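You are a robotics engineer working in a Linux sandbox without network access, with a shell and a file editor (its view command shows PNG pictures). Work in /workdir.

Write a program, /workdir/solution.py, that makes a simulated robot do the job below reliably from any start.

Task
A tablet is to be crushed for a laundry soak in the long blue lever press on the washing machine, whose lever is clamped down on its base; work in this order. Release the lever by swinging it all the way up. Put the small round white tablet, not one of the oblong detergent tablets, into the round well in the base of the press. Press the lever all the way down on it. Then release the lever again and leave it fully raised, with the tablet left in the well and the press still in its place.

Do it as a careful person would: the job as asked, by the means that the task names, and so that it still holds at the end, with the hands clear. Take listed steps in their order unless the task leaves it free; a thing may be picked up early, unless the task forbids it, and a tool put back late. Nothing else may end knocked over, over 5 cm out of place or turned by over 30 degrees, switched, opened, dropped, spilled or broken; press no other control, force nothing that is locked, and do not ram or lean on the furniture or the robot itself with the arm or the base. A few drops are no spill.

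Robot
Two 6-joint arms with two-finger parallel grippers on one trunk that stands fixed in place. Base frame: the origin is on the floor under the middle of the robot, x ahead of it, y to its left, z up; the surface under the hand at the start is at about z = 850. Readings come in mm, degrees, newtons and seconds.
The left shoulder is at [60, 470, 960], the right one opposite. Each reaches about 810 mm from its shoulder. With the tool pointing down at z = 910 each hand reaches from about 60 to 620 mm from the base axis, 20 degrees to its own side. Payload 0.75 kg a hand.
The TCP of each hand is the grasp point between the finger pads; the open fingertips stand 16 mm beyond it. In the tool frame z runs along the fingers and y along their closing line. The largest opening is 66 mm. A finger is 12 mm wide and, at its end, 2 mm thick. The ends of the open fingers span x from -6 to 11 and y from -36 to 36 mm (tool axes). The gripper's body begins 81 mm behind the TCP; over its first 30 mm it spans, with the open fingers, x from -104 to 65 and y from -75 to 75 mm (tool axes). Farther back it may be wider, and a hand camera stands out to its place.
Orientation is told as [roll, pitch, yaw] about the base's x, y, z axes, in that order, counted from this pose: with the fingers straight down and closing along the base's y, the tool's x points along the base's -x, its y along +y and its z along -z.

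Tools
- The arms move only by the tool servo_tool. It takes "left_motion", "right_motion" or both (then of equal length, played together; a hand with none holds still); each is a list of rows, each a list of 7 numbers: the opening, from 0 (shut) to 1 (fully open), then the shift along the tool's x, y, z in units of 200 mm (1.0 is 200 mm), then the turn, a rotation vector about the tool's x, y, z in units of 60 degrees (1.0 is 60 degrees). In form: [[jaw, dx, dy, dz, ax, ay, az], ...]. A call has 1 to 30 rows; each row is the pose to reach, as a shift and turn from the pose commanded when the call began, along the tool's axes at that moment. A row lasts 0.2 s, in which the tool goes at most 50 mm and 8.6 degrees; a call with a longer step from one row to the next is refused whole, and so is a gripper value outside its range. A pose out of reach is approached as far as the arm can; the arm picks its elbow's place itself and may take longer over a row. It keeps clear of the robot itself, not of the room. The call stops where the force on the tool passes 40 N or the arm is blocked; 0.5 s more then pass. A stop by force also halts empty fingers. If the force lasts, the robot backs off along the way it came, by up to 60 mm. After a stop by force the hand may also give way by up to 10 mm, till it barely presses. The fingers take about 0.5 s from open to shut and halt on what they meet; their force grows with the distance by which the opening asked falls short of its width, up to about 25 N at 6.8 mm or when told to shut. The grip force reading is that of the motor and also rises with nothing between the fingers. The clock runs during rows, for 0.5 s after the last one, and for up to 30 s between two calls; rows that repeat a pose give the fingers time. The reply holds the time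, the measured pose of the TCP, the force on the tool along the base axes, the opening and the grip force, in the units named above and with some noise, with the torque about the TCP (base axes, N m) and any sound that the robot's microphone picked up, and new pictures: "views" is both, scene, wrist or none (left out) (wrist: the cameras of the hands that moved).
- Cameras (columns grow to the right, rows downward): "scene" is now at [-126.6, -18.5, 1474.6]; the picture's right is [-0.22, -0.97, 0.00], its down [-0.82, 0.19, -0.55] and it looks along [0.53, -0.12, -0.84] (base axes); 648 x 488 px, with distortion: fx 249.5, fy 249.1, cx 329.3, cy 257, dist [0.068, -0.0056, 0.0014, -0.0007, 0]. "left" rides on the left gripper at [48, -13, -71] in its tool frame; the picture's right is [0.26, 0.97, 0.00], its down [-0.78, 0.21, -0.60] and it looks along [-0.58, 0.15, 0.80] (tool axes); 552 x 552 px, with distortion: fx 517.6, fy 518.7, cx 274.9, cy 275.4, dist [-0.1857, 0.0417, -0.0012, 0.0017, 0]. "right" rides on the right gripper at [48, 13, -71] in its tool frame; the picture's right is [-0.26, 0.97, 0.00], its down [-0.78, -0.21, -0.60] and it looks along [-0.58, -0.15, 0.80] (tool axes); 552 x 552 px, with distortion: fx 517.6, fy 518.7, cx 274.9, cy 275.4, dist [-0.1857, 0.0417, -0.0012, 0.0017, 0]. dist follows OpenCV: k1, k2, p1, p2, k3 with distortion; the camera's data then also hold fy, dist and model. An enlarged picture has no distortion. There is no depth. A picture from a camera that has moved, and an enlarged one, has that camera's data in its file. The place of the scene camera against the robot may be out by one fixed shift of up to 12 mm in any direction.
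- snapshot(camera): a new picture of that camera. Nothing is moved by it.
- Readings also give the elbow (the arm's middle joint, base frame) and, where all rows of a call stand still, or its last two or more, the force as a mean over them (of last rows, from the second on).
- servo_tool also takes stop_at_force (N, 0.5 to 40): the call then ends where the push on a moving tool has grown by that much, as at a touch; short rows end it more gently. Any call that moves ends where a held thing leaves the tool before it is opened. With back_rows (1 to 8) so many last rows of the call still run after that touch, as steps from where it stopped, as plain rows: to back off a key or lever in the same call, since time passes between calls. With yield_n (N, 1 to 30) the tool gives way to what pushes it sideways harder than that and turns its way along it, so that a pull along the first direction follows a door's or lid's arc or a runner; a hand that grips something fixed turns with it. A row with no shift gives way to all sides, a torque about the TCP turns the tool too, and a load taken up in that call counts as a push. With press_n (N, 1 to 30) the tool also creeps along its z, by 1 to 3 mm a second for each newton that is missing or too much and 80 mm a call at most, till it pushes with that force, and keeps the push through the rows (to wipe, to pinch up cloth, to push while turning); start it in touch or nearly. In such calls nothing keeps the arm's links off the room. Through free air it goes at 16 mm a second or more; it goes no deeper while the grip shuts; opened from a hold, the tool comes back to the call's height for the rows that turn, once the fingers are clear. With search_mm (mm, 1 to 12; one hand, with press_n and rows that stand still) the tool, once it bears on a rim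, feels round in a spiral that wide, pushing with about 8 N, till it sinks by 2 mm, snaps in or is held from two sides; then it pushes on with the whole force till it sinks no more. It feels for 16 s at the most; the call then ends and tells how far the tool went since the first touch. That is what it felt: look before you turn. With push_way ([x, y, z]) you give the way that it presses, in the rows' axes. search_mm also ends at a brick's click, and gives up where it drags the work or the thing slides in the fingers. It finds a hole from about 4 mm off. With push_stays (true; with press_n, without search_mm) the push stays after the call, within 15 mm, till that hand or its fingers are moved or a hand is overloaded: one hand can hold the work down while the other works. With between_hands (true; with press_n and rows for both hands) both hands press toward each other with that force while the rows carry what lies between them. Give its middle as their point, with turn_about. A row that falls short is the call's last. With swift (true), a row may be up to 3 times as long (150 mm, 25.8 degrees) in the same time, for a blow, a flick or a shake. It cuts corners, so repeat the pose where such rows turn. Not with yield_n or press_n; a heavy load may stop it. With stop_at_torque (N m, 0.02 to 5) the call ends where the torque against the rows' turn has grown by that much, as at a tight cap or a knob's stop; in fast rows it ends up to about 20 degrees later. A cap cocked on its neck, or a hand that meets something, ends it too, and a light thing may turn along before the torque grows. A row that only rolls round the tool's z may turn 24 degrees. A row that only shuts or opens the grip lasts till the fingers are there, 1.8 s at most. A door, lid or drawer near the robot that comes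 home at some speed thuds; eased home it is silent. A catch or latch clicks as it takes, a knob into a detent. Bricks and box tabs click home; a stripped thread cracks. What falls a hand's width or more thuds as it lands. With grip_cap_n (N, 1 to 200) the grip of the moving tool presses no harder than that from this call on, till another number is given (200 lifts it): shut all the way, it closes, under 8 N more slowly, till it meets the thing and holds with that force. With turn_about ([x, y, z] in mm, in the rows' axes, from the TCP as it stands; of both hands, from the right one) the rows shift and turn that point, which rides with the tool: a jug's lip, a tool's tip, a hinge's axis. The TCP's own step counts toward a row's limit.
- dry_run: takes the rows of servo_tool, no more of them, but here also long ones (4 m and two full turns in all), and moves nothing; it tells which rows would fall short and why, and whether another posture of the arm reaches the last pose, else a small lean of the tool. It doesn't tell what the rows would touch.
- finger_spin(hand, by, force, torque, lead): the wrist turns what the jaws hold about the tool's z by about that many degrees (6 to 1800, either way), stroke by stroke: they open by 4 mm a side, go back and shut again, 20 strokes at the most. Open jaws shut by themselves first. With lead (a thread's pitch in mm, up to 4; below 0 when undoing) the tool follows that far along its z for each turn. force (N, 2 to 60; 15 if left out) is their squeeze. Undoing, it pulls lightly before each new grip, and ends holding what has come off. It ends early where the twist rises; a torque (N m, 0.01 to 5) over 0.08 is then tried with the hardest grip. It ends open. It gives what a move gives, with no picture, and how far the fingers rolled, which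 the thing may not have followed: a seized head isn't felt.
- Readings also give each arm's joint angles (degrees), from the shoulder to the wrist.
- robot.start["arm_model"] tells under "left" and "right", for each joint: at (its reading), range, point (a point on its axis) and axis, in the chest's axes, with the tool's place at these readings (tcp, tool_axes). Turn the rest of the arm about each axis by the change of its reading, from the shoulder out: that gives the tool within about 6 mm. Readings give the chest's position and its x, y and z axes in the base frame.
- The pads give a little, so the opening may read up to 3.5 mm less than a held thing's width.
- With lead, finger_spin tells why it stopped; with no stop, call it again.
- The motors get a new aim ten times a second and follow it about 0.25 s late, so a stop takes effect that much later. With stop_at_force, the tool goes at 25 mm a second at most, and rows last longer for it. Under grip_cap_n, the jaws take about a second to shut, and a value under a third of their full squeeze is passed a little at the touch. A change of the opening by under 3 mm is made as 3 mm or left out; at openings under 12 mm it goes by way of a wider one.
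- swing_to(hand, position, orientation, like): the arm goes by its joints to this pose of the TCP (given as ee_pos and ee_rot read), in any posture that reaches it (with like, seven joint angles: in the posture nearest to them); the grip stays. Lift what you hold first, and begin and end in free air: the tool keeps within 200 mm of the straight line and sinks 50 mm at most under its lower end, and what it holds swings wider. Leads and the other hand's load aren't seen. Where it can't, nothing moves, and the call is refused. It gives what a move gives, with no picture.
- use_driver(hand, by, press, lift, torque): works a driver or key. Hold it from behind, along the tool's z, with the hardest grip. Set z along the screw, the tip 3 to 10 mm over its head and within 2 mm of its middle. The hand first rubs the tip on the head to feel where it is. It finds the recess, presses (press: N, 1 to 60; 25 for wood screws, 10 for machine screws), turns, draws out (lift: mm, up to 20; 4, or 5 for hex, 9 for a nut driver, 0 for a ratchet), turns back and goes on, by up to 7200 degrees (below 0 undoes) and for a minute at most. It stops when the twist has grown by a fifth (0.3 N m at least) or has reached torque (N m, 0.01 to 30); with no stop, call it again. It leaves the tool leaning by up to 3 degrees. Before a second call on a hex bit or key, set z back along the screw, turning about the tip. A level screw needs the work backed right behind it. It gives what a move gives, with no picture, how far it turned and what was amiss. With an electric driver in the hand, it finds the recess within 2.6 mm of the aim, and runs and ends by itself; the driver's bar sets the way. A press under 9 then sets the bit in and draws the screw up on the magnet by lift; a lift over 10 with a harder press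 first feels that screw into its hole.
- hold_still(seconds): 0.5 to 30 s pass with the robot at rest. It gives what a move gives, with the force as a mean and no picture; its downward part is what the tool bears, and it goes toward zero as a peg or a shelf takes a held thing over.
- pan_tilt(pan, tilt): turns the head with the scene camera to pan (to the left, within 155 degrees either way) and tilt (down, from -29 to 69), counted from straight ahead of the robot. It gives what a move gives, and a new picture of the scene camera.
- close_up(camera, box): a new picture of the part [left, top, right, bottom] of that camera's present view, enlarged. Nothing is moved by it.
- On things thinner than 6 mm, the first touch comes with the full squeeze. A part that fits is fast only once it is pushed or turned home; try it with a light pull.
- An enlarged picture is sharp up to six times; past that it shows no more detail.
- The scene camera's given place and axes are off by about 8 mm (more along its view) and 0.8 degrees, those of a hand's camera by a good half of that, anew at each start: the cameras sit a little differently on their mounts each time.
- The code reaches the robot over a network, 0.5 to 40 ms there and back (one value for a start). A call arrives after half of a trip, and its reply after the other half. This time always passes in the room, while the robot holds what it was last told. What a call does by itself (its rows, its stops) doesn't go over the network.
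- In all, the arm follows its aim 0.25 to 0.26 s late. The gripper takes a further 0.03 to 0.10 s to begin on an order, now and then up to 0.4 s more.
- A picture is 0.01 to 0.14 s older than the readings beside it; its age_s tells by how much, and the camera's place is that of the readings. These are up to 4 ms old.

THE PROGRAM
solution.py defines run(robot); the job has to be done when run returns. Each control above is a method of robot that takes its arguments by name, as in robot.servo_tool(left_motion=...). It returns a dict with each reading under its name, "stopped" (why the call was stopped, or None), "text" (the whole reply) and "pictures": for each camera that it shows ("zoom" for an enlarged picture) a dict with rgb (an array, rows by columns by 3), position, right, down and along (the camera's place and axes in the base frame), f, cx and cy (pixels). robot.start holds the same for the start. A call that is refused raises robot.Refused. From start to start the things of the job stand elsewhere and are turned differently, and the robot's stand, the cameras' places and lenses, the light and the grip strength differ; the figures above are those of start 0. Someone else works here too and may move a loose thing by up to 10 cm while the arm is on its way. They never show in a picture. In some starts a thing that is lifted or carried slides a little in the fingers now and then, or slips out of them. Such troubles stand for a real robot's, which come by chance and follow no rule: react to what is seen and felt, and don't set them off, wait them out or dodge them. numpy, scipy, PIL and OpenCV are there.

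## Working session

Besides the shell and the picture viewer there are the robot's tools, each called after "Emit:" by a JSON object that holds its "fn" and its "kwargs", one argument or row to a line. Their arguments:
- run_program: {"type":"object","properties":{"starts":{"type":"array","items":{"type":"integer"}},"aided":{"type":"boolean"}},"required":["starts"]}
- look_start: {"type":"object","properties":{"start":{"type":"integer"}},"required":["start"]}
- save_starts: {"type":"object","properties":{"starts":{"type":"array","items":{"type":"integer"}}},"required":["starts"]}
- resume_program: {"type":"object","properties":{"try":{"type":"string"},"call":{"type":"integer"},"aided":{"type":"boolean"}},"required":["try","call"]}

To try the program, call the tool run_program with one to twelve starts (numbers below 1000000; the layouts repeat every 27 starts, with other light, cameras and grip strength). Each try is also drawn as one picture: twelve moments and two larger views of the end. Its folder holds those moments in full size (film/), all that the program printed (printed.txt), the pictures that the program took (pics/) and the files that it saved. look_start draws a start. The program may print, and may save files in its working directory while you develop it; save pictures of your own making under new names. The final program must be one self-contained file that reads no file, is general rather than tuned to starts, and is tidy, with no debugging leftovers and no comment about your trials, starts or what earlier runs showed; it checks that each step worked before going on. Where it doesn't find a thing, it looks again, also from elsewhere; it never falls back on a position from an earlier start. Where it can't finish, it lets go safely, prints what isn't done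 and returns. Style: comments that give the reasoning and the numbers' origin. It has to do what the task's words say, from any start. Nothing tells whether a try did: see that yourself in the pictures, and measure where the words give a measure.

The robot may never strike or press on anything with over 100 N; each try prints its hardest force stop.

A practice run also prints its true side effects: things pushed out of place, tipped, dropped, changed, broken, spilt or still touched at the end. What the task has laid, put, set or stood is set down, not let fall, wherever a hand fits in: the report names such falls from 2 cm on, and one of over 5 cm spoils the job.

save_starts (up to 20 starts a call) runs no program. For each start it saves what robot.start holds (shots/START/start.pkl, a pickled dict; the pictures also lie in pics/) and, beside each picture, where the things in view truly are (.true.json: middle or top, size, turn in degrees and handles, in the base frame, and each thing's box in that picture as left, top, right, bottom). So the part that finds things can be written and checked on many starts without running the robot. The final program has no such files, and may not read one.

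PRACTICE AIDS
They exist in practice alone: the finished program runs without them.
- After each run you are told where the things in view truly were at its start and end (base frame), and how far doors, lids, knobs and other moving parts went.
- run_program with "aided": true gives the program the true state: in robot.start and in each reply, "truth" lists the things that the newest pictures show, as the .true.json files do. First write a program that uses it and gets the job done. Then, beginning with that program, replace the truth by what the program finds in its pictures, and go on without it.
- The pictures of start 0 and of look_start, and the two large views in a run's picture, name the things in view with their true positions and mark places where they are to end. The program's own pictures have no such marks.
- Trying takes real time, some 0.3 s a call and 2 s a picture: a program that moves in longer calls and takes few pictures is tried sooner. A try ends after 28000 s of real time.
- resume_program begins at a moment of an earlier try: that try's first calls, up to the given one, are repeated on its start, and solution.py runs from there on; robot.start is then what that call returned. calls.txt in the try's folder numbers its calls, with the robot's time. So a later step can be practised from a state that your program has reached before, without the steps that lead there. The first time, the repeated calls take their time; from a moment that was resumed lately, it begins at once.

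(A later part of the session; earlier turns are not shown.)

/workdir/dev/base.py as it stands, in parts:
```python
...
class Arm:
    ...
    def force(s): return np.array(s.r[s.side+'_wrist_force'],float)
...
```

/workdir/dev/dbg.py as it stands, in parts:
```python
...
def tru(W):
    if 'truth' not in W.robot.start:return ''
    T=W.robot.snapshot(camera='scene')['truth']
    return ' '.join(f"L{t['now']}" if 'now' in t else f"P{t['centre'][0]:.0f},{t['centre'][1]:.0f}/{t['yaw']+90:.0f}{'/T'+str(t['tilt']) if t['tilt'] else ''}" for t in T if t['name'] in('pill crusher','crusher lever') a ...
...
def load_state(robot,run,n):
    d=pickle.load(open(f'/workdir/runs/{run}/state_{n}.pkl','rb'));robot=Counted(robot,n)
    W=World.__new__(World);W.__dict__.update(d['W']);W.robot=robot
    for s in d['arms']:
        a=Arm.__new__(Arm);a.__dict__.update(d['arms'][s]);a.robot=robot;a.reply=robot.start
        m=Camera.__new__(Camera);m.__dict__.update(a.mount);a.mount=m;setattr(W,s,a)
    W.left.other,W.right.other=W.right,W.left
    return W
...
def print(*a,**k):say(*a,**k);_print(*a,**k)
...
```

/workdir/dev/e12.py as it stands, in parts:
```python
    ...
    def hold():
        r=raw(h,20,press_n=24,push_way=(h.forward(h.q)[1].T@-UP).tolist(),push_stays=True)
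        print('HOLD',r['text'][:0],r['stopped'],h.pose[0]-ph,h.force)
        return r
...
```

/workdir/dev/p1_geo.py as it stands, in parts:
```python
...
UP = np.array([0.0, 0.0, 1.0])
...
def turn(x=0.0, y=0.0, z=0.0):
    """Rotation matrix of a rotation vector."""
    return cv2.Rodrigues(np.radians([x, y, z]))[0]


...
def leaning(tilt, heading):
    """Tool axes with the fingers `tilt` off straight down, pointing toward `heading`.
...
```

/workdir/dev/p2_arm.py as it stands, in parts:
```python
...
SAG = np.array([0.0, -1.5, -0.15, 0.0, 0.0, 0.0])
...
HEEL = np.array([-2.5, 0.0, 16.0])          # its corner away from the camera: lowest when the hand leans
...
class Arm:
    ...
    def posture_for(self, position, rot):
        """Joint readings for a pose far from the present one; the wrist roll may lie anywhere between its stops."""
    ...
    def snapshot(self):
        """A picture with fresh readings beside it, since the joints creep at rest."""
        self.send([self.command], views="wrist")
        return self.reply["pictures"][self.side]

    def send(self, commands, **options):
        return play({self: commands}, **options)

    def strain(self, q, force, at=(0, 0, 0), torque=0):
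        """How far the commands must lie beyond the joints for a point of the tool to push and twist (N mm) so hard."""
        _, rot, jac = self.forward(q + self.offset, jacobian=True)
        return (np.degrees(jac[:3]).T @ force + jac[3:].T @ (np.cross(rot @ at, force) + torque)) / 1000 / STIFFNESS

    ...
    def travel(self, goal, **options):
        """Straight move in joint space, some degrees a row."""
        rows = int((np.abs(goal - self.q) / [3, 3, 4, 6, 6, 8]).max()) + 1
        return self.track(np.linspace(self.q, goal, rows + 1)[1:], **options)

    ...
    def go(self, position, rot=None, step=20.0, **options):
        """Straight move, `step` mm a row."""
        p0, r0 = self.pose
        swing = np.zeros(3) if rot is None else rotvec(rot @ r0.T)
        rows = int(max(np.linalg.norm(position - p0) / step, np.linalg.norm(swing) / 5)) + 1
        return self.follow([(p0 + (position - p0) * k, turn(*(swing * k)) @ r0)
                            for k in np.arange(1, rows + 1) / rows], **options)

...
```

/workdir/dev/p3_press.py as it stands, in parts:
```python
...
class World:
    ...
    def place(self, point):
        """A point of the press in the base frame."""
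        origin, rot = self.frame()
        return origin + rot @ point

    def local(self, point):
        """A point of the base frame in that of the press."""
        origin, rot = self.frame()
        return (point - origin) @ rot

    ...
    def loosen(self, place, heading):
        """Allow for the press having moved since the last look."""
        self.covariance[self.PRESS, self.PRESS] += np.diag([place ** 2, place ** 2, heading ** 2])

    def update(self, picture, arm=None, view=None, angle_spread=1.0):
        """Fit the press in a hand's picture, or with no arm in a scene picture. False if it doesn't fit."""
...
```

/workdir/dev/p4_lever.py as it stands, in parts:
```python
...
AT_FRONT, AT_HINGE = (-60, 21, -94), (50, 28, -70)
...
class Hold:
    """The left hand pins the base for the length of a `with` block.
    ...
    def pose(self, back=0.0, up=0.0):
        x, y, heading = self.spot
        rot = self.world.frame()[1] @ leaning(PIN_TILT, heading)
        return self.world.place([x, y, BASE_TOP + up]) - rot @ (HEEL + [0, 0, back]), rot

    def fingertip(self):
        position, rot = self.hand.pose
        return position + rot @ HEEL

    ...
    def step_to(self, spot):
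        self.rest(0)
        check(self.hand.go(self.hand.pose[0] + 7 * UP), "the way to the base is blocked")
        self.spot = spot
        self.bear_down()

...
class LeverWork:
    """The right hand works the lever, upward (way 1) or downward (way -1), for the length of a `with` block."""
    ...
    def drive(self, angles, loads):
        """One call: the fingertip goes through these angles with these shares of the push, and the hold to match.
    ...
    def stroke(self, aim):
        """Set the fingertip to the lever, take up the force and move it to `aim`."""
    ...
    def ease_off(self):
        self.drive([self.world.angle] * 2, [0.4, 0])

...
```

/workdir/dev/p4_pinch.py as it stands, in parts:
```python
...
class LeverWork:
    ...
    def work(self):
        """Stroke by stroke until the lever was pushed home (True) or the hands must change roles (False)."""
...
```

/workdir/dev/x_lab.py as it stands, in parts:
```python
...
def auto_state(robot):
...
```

Emit:
{"fn": "resume_program", "kwargs": {
  "try": "138_start48",
  "call": 88,
  "aided": true
}}

```text
start 48: the program ran to its end; ended at 278 s after 142 calls; force stops 0; side effects: none; picture: runs/149_start48/film.png
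truly, at the start (base frame, mm): crusher lever middle [398.0, 50.0, 885.0], turned to 0.0 degrees (shut -100.0, open 0.0); tablet middle [391.0, -70.0, 879.0], turned 90.0 degrees; pill crusher top [431.0, 50.0, 863.0], turned -90.0 degrees; gall soap bar middle [391.0, -70.0, 863.0], turned 90.0 degrees; button middle [411.0, 150.0, 852.0], turned 90.0 degrees; pill crusher middle [401.0, 50.0, 872.0], turned -90.0 degrees; dosing cup middle [561.0, 190.0, 880.0], turned 90.0 degrees; washing machine program dial middle [299.0, -15.0, 776.0], turned to -0.0 degrees (shut 0.0, open 315.0); sponge middle [500.0, -230.0, 866.0]; bottle cap middle [661.0, 70.0, 1063.0], turned -90.0 degrees; washing machine soap drawer middle [390.0, 166.0, 770.0], slid to 0.0 (shut 0.0, open 200.0); washing machine power button middle [307.0, -170.0, 760.0], slid to -0.0 (shut 0.0, open 2.0); tumble dryer start button middle [287.0, 355.0, 760.0], slid to -0.0 (shut 0.0, open 2.0); washing machine start button middle [307.0, -275.0, 760.0], slid to -0.0 (shut 0.0, open 2.0); cleaning cloth middle [468.0, 452.0, 853.0], its own corners [[579.0, 338.0, 854.0], [584.0, 555.0, 853.0], [364.0, 562.0, 854.0], [359.0, 344.0, 853.0]], 100% lying open; laundry liquid bottle middle [661.0, 70.0, 959.0], turned -90.0 degrees
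truly, at the end (base frame, mm): crusher lever middle [493.0, 47.0, 968.0], turned to -100.0 degrees (shut -100.0, open 0.0); tablet middle [391.0, -70.0, 879.0], turned 90.0 degrees; pill crusher top [429.0, 49.0, 863.0], turned -91.0 degrees; button middle [411.0, 150.0, 852.0], turned 90.0 degrees; pill crusher middle [399.0, 50.0, 872.0], turned -91.0 degrees; gall soap bar middle [391.0, -70.0, 863.0], turned 90.0 degrees; washing machine soap drawer middle [390.0, 166.0, 770.0], slid to 0.0 (shut 0.0, open 200.0); sponge middle [500.0, -230.0, 866.0]; washing machine program dial middle [299.0, -15.0, 776.0], turned to -0.0 degrees (shut 0.0, open 315.0); dosing cup middle [561.0, 190.0, 880.0], turned 90.0 degrees; washing machine power button middle [307.0, -170.0, 760.0], slid to -0.0 (shut 0.0, open 2.0); tumble dryer start button middle [287.0, 355.0, 760.0], slid to -0.0 (shut 0.0, open 2.0); washing machine start button middle [307.0, -275.0, 760.0], slid to -0.0 (shut 0.0, open 2.0); bottle cap middle [661.0, 70.0, 1063.0], turned -90.0 degrees; cleaning cloth middle [468.0, 452.0, 853.0], its own corners [[579.0, 338.0, 854.0], [584.0, 555.0, 853.0], [364.0, 562.0, 854.0], [359.0, 344.0, 853.0]], 100% lying open; laundry liquid bottle middle [661.0, 70.0, 959.0], turned -90.0 degrees
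truly, parts that move: crusher lever turns from -100 (shut) to 0 (open) degrees: 0 at the start, -100 to 0 on the way, -100 at the end; washing machine program dial turns from 0 (shut) to 315 (open) degrees: -0 at the start, -0 to -0 on the way, -0 at the end; washing machine soap drawer slides from 0 (shut) to 200 (open) mm: 0 at the start, 0 to 0 on the way, 0 at the end; washing machine power button slides from 0 (shut) to 2 (open) mm: -0 at the start, -0 to -0 on the way, -0 at the end; tumble dryer start button slides from 0 (shut) to 2 (open) mm: -0 at the start, -0 to -0 on the way, -0 at the end; washing machine start button slides from 0 (shut) to 2 (open) mm: -0 at the start, -0 to -0 on the way, -0 at the end; washer tap turns from 0 (shut) to 90 (open) degrees: 90 at the start, 90 to 90 on the way, 90 at the end; tumble dryer power button slides from 0 (shut) to 2 (open) mm: -0 at the start, -0 to -0 on the way, -0 at the end
(-50, -19, -92) (30, 5, 43)  14:2/0.5,-0.0 L28 r6 16:4/-0.0,0.1 L28 r5 18:5/-0.7,0.1 L28 r5 20:5/-1.1,0.1 L30 r6
(-50, -19, -92) (20, 5, 43)  14:4/-1.5,0.4 L19 r6 16:6/-4.5,0.4 L19 r6
(-50, -19, -92) (20, 5, 30)  14:1/-0.3,-0.0 L21 r6 16:1/-0.8,-0.0 L20 r6 18:4/-4.3,0.0 L20 r5
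```

```bash
cd /workdir/dev; cat > e87.py <<'E'
def run(robot):
    W=load_state(robot,*auto_state(robot));L=W.left
    L.opening=0
    for tilt,hd,roll,P in ((43,-90,0,20),(35,-90,0,20),(27,-90,0,20),(18,-90,0,20),(8,-90,0,20),(0,-90,0,20),(43,-90,0,32),(30,-90,0,32),(43,-90,4,20),(43,-90,-4,20)):
        rot=turn(y=roll)@leaning(tilt,hd);spot=W.place([-30,72,0])
        L.travel(L.posture_for(spot+[0,0,25]-rot@HEEL,rot));L.go(spot+[0,0,8]-rot@HEEL,rot);L.go(spot-[0,0,5]-rot@HEEL,rot,step=4)
        for _ in range(2):L.send([L.q+SAG+L.strain(L.q,-10*UP,HEEL)]*2)
        q=L.q;tip=lambda:L.pose[0]+L.pose[1]@HEEL
        L.send([q+SAG+L.strain(q,-P*UP,HEEL)]*3);t0=tip();o=f'z{t0[2]:.0f} Fz{L.force[2]:.0f}'
        for F in np.arange(.4,1.5,.075)*P:
            ok=L.send([q+SAG+L.strain(q,-P*UP,HEEL)+L.strain(q,np.array([-F,0,0]),HEEL)*[1,1,0,1,1,1]]*2)
            d=tip()-t0
            if d[0]<-.7:o+=f' {F/P:.2f}:{d[0]:.1f}'
            if d[0]<-5 or not ok:break
        print(tilt,roll,P,o,L.force.round(),'' if ok else 'STOP')
        L.send([L.q+SAG]*2);L.go(L.pose[0]+25*UP)
E
./mk.sh p1_geo.py p2_arm.py p3_press.py p4_lever.py p5_tablet.py p6_main.py dbg.py h55.py x_pulse.py x_lab.py x_up.py e87.py
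```

```text
(no output)
```

Emit:
{"fn": "resume_program", "kwargs": {
  "try": "138_start48",
  "call": 88,
  "aided": true
}}

```text
start 48: the program ran to its end; ended at 314 s after 196 calls; force stops 2, the hardest at 47 N; side effects: none; picture: runs/150_start48/film.png
truly, at the start (base frame, mm): crusher lever middle [398.0, 50.0, 885.0], turned to 0.0 degrees (shut -100.0, open 0.0); tablet middle [391.0, -70.0, 879.0], turned 90.0 degrees; pill crusher top [431.0, 50.0, 863.0], turned -90.0 degrees; gall soap bar middle [391.0, -70.0, 863.0], turned 90.0 degrees; button middle [411.0, 150.0, 852.0], turned 90.0 degrees; pill crusher middle [401.0, 50.0, 872.0], turned -90.0 degrees; dosing cup middle [561.0, 190.0, 880.0], turned 90.0 degrees; washing machine program dial middle [299.0, -15.0, 776.0], turned to -0.0 degrees (shut 0.0, open 315.0); sponge middle [500.0, -230.0, 866.0]; bottle cap middle [661.0, 70.0, 1063.0], turned -90.0 degrees; washing machine soap drawer middle [390.0, 166.0, 770.0], slid to 0.0 (shut 0.0, open 200.0); washing machine power button middle [307.0, -170.0, 760.0], slid to -0.0 (shut 0.0, open 2.0); tumble dryer start button middle [287.0, 355.0, 760.0], slid to -0.0 (shut 0.0, open 2.0); washing machine start button middle [307.0, -275.0, 760.0], slid to -0.0 (shut 0.0, open 2.0); cleaning cloth middle [468.0, 452.0, 853.0], its own corners [[579.0, 338.0, 854.0], [584.0, 555.0, 853.0], [364.0, 562.0, 854.0], [359.0, 344.0, 853.0]], 100% lying open; laundry liquid bottle middle [661.0, 70.0, 959.0], turned -90.0 degrees
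truly, at the end (base frame, mm): crusher lever middle [498.0, 55.0, 968.0], turned to -100.0 degrees (shut -100.0, open 0.0); tablet middle [391.0, -70.0, 879.0], turned 90.0 degrees; pill crusher top [434.0, 51.0, 863.0], turned -86.0 degrees; button middle [411.0, 150.0, 852.0], turned 90.0 degrees; pill crusher middle [404.0, 49.0, 872.0], turned -86.0 degrees; washing machine soap drawer middle [390.0, 166.0, 770.0], slid to 0.0 (shut 0.0, open 200.0); washing machine program dial middle [299.0, -15.0, 776.0], turned to -0.0 degrees (shut 0.0, open 315.0); gall soap bar middle [391.0, -70.0, 863.0], turned 90.0 degrees; dosing cup middle [561.0, 190.0, 880.0], turned 90.0 degrees; tumble dryer start button middle [287.0, 355.0, 760.0], slid to -0.0 (shut 0.0, open 2.0); sponge middle [500.0, -230.0, 866.0]; washing machine power button middle [307.0, -170.0, 760.0], slid to -0.0 (shut 0.0, open 2.0); laundry liquid bottle middle [661.0, 70.0, 959.0], turned -90.0 degrees; washing machine start button middle [307.0, -275.0, 760.0], slid to -0.0 (shut 0.0, open 2.0); cleaning cloth middle [468.0, 452.0, 853.0], its own corners [[579.0, 338.0, 854.0], [584.0, 555.0, 853.0], [364.0, 562.0, 854.0], [359.0, 344.0, 853.0]], 100% lying open; bottle cap middle [661.0, 70.0, 1063.0], turned -90.0 degrees
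truly, parts that move: crusher lever turns from -100 (shut) to 0 (open) degrees: 0 at the start, -100 to 0 on the way, -100 at the end; washing machine program dial turns from 0 (shut) to 315 (open) degrees: -0 at the start, -0 to -0 on the way, -0 at the end; washing machine soap drawer slides from 0 (shut) to 200 (open) mm: 0 at the start, 0 to 0 on the way, 0 at the end; washing machine power button slides from 0 (shut) to 2 (open) mm: -0 at the start, -0 to -0 on the way, -0 at the end; tumble dryer start button slides from 0 (shut) to 2 (open) mm: -0 at the start, -0 to -0 on the way, -0 at the end; washing machine start button slides from 0 (shut) to 2 (open) mm: -0 at the start, -0 to -0 on the way, -0 at the end; tumble dryer power button slides from 0 (shut) to 2 (open) mm: -0 at the start, -0 to -0 on the way, -0 at the end
43 0 20 z849 Fz18 0.78:-2.0 0.85:-2.3 0.93:-2.3 1.00:-2.3 1.08:-2.7 1.15:-3.1 1.23:-3.4 1.30:-3.8 1.38:-6.7 [13. 13. 22.] 
35 0 20 z849 Fz18 0.85:-1.2 0.93:-1.7 1.00:-2.4 1.08:-3.0 1.15:-3.2 1.23:-3.9 1.30:-4.7 1.38:-6.5 [19.  9. 19.] 
27 0 20 z849 Fz16 0.78:-1.3 0.85:-1.8 0.93:-2.7 1.00:-3.4 1.08:-4.4 1.15:-4.9 1.23:-5.1 [19.  8. 22.] 
18 0 20 z849 Fz21 0.78:-1.1 0.85:-1.6 0.93:-2.0 1.00:-2.6 1.08:-3.2 1.15:-5.3 [13. 10. 19.] 
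8 0 20 z849 Fz20 0.78:-1.7 0.85:-2.1 0.93:-2.3 1.00:-2.7 1.08:-4.6 1.15:-6.1 [13. 12. 20.] 
0 0 20 z849 Fz23 0.85:-2.3 0.93:-3.2 1.00:-4.6 1.08:-6.2 [12. 11. 18.] 
43 0 32 z849 Fz29 0.78:-1.0 0.85:-2.4 0.93:-2.8 [-1.  1. -1.] STOP
30 0 32 z849 Fz28 0.62:-0.9 0.70:-0.9 0.78:-1.1 0.85:-2.9 [ 2. -2.  2.] STOP
43 4 20 z849 Fz22 1.00:-1.1 1.08:-1.1 1.15:-1.7 1.23:-2.0 1.30:-3.5 1.38:-5.3 [13. 13. 23.] 
43 -4 20 z849 Fz18 1.00:-1.8 1.08:-2.3 1.15:-2.4 1.23:-3.7 1.30:-4.1 1.38:-4.3 1.45:-4.6 [22. 13. 23.]
```

```bash
cd /workdir/dev; cat > e88.py <<'E'
def run(robot):
    W=load_state(robot,*auto_state(robot));R,L=W.right,W.left
    def lk(tag):
        ok=W.update(L.snapshot(),L,'left',1.0);q=max(n[0] for n in NOTES)
        print(tag,ok,round(q,2),W.state[:3],W.local(hold.fingertip()),tru(W),'L',L.force.round())
    with Hold(W,AT_FRONT) as hold, LeverWork(hold,1) as work:
        print(W.state[:3],tru(W));lk('front')
        hold.step_to((-48,-19,-83));lk('across');W.angle=100;W.friction=14*177
        work.stroke(100)
        for F,P in ((18,33),(22,35),(24,36),(26,37),(28,37)):
            W.friction=F*177;W.pinning=P;ok=work.drive([100]*2,[1,1]);W.loosen(6,2);lk(f'{F} {ok}')
            if not ok:break
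        work.ease_off()
    with Hold(W,AT_HINGE) as hold:
        print(W.state[:3],tru(W));lk('hinge')
E
./mk.sh p1_geo.py p2_arm.py p3_press.py p4_lever.py p5_tablet.py p6_main.py dbg.py h55.py x_pulse.py x_lab.py x_up.py e88.py
```

```text
(no output)
```

Emit:
{"fn": "resume_program", "kwargs": {
  "try": "138_start48",
  "call": 88,
  "aided": true
}}

```text
start 48: the program ran to its end; ended at 219 s after 88 calls; force stops 1, the hardest at 40 N; side effects: none; picture: runs/151_start48/film.png
truly, at the start (base frame, mm): crusher lever middle [398.0, 50.0, 885.0], turned to 0.0 degrees (shut -100.0, open 0.0); tablet middle [391.0, -70.0, 879.0], turned 90.0 degrees; pill crusher top [431.0, 50.0, 863.0], turned -90.0 degrees; gall soap bar middle [391.0, -70.0, 863.0], turned 90.0 degrees; button middle [411.0, 150.0, 852.0], turned 90.0 degrees; pill crusher middle [401.0, 50.0, 872.0], turned -90.0 degrees; dosing cup middle [561.0, 190.0, 880.0], turned 90.0 degrees; washing machine program dial middle [299.0, -15.0, 776.0], turned to -0.0 degrees (shut 0.0, open 315.0); sponge middle [500.0, -230.0, 866.0]; bottle cap middle [661.0, 70.0, 1063.0], turned -90.0 degrees; washing machine soap drawer middle [390.0, 166.0, 770.0], slid to 0.0 (shut 0.0, open 200.0); washing machine power button middle [307.0, -170.0, 760.0], slid to -0.0 (shut 0.0, open 2.0); tumble dryer start button middle [287.0, 355.0, 760.0], slid to -0.0 (shut 0.0, open 2.0); washing machine start button middle [307.0, -275.0, 760.0], slid to -0.0 (shut 0.0, open 2.0); cleaning cloth middle [468.0, 452.0, 853.0], its own corners [[579.0, 338.0, 854.0], [584.0, 555.0, 853.0], [364.0, 562.0, 854.0], [359.0, 344.0, 853.0]], 100% lying open; laundry liquid bottle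 middle [661.0, 70.0, 959.0], turned -90.0 degrees
truly, at the end (base frame, mm): crusher lever middle [502.0, 44.0, 968.0], turned to -100.0 degrees (shut -100.0, open 0.0); tablet middle [391.0, -70.0, 879.0], turned 90.0 degrees; pill crusher top [438.0, 43.0, 863.0], turned -88.0 degrees; button middle [411.0, 150.0, 852.0], turned 90.0 degrees; dosing cup middle [561.0, 190.0, 880.0], turned 90.0 degrees; gall soap bar middle [391.0, -70.0, 863.0], turned 90.0 degrees; pill crusher middle [408.0, 42.0, 872.0], turned -88.0 degrees; washing machine soap drawer middle [390.0, 166.0, 770.0], slid to 0.0 (shut 0.0, open 200.0); sponge middle [500.0, -230.0, 866.0]; cleaning cloth middle [468.0, 452.0, 853.0], its own corners [[579.0, 338.0, 854.0], [584.0, 555.0, 853.0], [364.0, 562.0, 854.0], [359.0, 344.0, 853.0]], 100% lying open; laundry liquid bottle middle [661.0, 70.0, 959.0], turned -90.0 degrees; bottle cap middle [661.0, 70.0, 1063.0], turned -90.0 degrees; tumble dryer start button middle [287.0, 355.0, 760.0], slid to -0.0 (shut 0.0, open 2.0); washing machine power button middle [307.0, -170.0, 760.0], slid to -0.0 (shut 0.0, open 2.0); washing machine program dial middle [299.0, -15.0, 776.0], turned to -0.0 degrees (shut 0.0, open 315.0); washing machine start button middle [307.0, -275.0, 760.0], slid to -0.0 (shut 0.0, open 2.0)
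truly, parts that move: crusher lever turns from -100 (shut) to 0 (open) degrees: 0 at the start, -100 to 0 on the way, -100 at the end; washing machine program dial turns from 0 (shut) to 315 (open) degrees: -0 at the start, -0 to -0 on the way, -0 at the end; washing machine soap drawer slides from 0 (shut) to 200 (open) mm: 0 at the start, 0 to 0 on the way, 0 at the end; washing machine power button slides from 0 (shut) to 2 (open) mm: -0 at the start, -0 to -0 on the way, -0 at the end; tumble dryer start button slides from 0 (shut) to 2 (open) mm: -0 at the start, -0 to -0 on the way, -0 at the end; washing machine start button slides from 0 (shut) to 2 (open) mm: -0 at the start, -0 to -0 on the way, -0 at the end; tumble dryer power button slides from 0 (shut) to 2 (open) mm: -0 at the start, -0 to -0 on the way, -0 at the end; washer tap turns from 0 (shut) to 90 (open) degrees: 90 at the start, 90 to 90 on the way, 90 at the end
[404.2  53.3   4.4] L-100.0 P404,48/4
front True 0.89 [404.2  53.2   4.4] [-59.8  22.   10. ] L-100.0 P404,48/4 L [ 2. -3.  7.]
across True 0.79 [404.1  53.2   4.4] [-48.3 -20.7  10.5] L-99.9 P404,48/4 L [ 3. -3.  5.]
18 True True 0.78 [407.   54.1   4.6] [-48.6 -20.   12.3] L-100.0 P407,50/4 L [10.  9. 28.]
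22 True False 0.45 [406.3  53.6   4.6] [-48.8 -20.   12.1] L-100.0 P407,49/5 L [14. 11. 29.]
24 True False 0.35 [403.7  52.5   4.6] [-50.3 -20.6  12.4] L-100.0 P407,49/5 L [15. 10. 32.]
26 False True 0.79 [400.4  51.2   4.9] [-52.  -22.5  12.5] L-100.0 P409,47/5 L [-2.  2.  8.]
[405.5  51.1   3.8] L-100.0 P409,41/1
hinge False 0.03 [405.5  51.1   3.8] [53.3 26.9 14.2] L-100.0 P409,41/1 L [-2.  0. 10.]
```

```bash
cd /workdir/runs/151_start48; ls fit_*; python -c "
from PIL import Image
import glob
f=sorted(glob.glob('fit_*_l.jpg'))
f=[f[2],f[3],f[-4],f[-1]]
im=Image.new('RGB',(1600,400))
for i,n in enumerate(f):im.paste(Image.open(n).resize((400,400)),(400*i,0))
im.save('/tmp/m.png');print(f)"
```

```text
fit_01_l.jpg
fit_02_l.jpg
fit_03_r.jpg
fit_04_r.jpg
fit_05_l.jpg
fit_06_l.jpg
fit_07_l.jpg
fit_08_l.jpg
fit_09_l.jpg
fit_10_l.jpg
fit_11_s.jpg
fit_12_l.jpg
fit_13_l.jpg
fit_14_l.jpg
['fit_05_l.jpg', 'fit_06_l.jpg', 'fit_10_l.jpg', 'fit_14_l.jpg']
```

View /tmp/m.png

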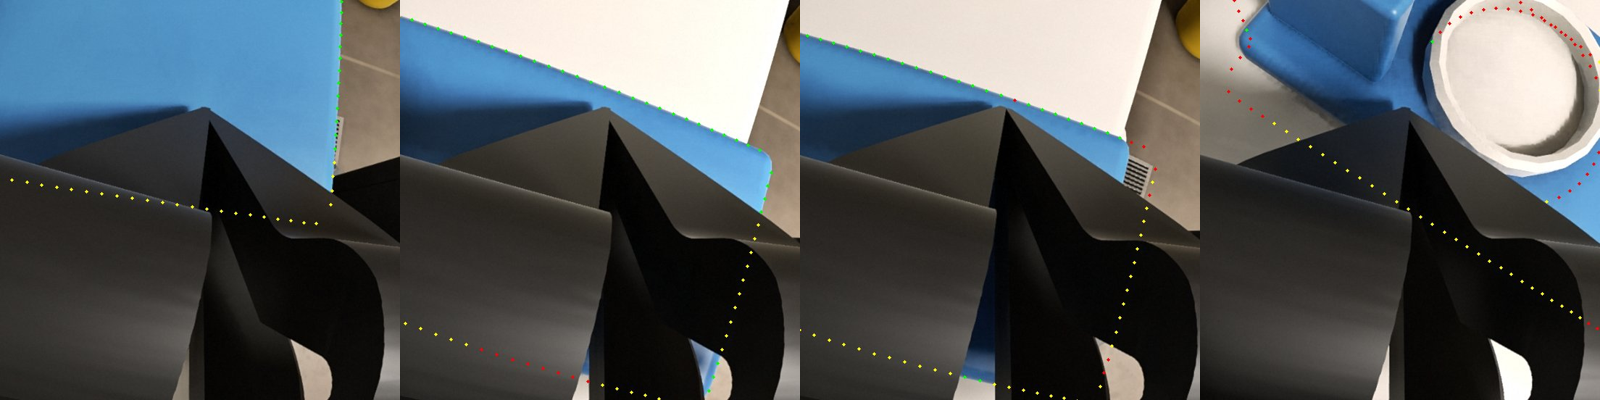

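```bash
cd /workdir/dev; grep -n -A12 'def on_level' p1_geo.py; grep -n -A8 '^def blueness' p*.py | grep -v _v | head -12; grep -n -A9 'def finger_mask' p2_arm.py; sed -n 1,30p p3_press.py | cut -c1-160; grep -n -A32 '^def rough_press' p3_press.py
```

```text
93:    def on_level(self, pixels, z):
94-        """The points at height z that these pixels show."""
95-        bent = (np.atleast_2d(pixels).astype(float) - self.centre) / self.focal
96-        flat = cv2.undistortPoints(bent[:, None], np.eye(3), self.dist)[:, 0]
97-        rays = np.column_stack([flat, np.ones(len(flat))]) @ self.axes.T
98-        return self.position + rays * ((z - self.position[2]) / np.minimum(rays[:, 2:], -1e-3))
99-
100-
101-def sample(image, pixels, outside=np.nan):
102-    return map_coordinates(image, [pixels[..., 1], pixels[..., 0]], order=1, cval=outside)
103-
104-
105-def find_steps(image, pixels, normals, reach, least, allowed):
p3_press.py:70:def blueness(rgb):
p3_press.py-71-    rgb = balanced(rgb)
p3_press.py-72-    return gaussian_filter(rgb[..., 2] - rgb[..., 0], 1)
p3_press.py-73-
p3_press.py-74-
p3_press.py-75-def silhouette(camera, angle, shape):
p3_press.py-76-    """Mask of the press, for a camera given in the frame of the press."""
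p3_press.py-77-    mask = np.zeros(shape, np.uint8)
p3_press.py-78-    for middle, half, _, axes in press_parts(angle):
--
284:    def finger_mask(self, shape):
285-        """Where the fingers cover the picture, with 6 px to spare."""
286-        mask = np.zeros(shape, np.uint8)
287-        for side in (-1, 1):
288-            root = [[24, 0, -40], [24, 28, -40], [-14, 0, -50], [-14, 28, -50]]
289-            corners = (np.vstack([FINGER_OUTLINE, root]) + [0, self.width / 2, 0]) * [1, side, 1]
290-            between = np.vstack([corners[[1, 2]].repeat(4, axis=0) * (1 - t) + np.tile(corners[4:], (2, 1)) * t
291-                                 for t in (0.3, 0.5, 0.7)])
292-            pixels = self.mount.project(np.vstack([corners[:4], between]))
293-            cv2.fillConvexPoly(mask, cv2.convexHull(np.clip(pixels, -3000, 3000).astype(np.int32)), 1)

# ------------------------------------------------------------------ the press
# Its frame: origin on the machine's top under the middle of the base, x toward
# the hinge, z up. The sizes come from edge fits to pictures from all sides.

HINGE = np.array([80.0, 0.0, 36.0])
WELL, WELL_RADIUS = np.array([30.0, 0.0, 16.0]), 20.0       # middle of the well's floor
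RIM_RADIUS, RIM_Z = 27.3, 19.0              # outer top edge of the steel ring
RAM = np.array([-50.0, 0.0, -12.0])         # middle of the steel ram, from the hinge of the lowered lever
LEVER_TRAVEL = 100.0                        # from clamped down to its upper stop
LEVER = 1                                   # its place in press_parts
CUBE = np.array([[x, y, z] for x in (-1, 1) for y in (-1, 1) for z in (-1, 1)])


def press_parts(angle):
    """Base, lever and the two cheeks as rounded boxes: middle, half sizes, rounding, axes."""
    flat, swung = np.eye(3), turn(y=angle)
    return [(np.array([0, 0, 5.0]), np.array([100, 37.5, 5.0]), 3.5, flat),
            (HINGE + swung @ [-90, 0, 1.0], np.array([100.3, 15, 5.2]), 3.5, swung),
            (np.array([78, 22.4, 26.0]), np.array([17.5, 3.7, 18]), 2.0, flat),
            (np.array([78, -22.4, 26.0]), np.array([17.5, 3.7, 18]), 2.0, flat)]


def crosses(eye, points, part):
    """Whether the lines of sight through these points meet a box."""
    middle, half, _, axes = part
    start, ways = (eye - middle) @ axes, (points - eye) @ axes + 1e-9
    a, b = (-half - start) / ways, (half - start) / ways
    return np.minimum(a, b).max(axis=1) < np.maximum(a, b).min(axis=1)

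84:def rough_press(camera, angles):
85-    """The x, y, heading and lever angle at which the silhouette best covers the strong blue of a picture, or None."""
86-    strong = (blueness(camera.picture["rgb"]) > 45).astype(np.float32)
87-    best, best_score = None, 0.5            # the steel parts cost it up to 0.3; other blue things score under 0.4
88-    for heading, angle in product(range(-40, 41, 8), angles):
89-        origin = camera.on_level(np.array(strong.shape[::-1]) * [0.5, 0.6], TOP_Z)[0]
90-        for _ in range(3):                  # drawn anew at each better place, for the perspective
91-            model = silhouette(camera.within(origin, turn(z=heading)), angle, strong.shape).astype(np.float32)
92-            halo = cv2.dilate(model, np.ones((21, 21), np.uint8))
93-            u, v, width, height = cv2.boundingRect(halo.astype(np.uint8))
94-            if width == 0:
95-                break
96-            match = cv2.matchTemplate(strong, (2 * model - halo)[v:v + height, u:u + width], cv2.TM_CCORR)
97-            _, score, _, corner = cv2.minMaxLoc(match)
98-            origin = camera.on_level(camera.project(origin) + np.subtract(corner, (u, v)), TOP_Z)[0]
99-        else:
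100-            score /= max(model.sum(), 3000)                 # a sliver at the picture's edge doesn't count
101-            if score > best_score:
102-                best, best_score = [*origin[:2], heading, angle], score
103-    return best
104-
105-
106-class PressEdges:
107-    """The edges of the press that a camera should see: its outline, and the far half of the well's rim."""
108-
109-    def __init__(self, camera, angle, blue, hidden):
110-        self.blue, self.hidden = blue, hidden
111-        eye, parts = camera.position, press_parts(angle)
112-        ram = (HINGE + parts[LEVER][3] @ RAM, np.array([18, 18, 9.0]), 0, parts[LEVER][3])
113-        marks = contour_marks(eye, parts)
114-        points, outward, along = contour(eye, parts, marks)
115-        free = ~crosses(eye, points, ram) | (np.linalg.norm(points - eye, axis=1) < np.linalg.norm(ram[0] - eye) - 20)
116-        for index, part in enumerate(parts):
```

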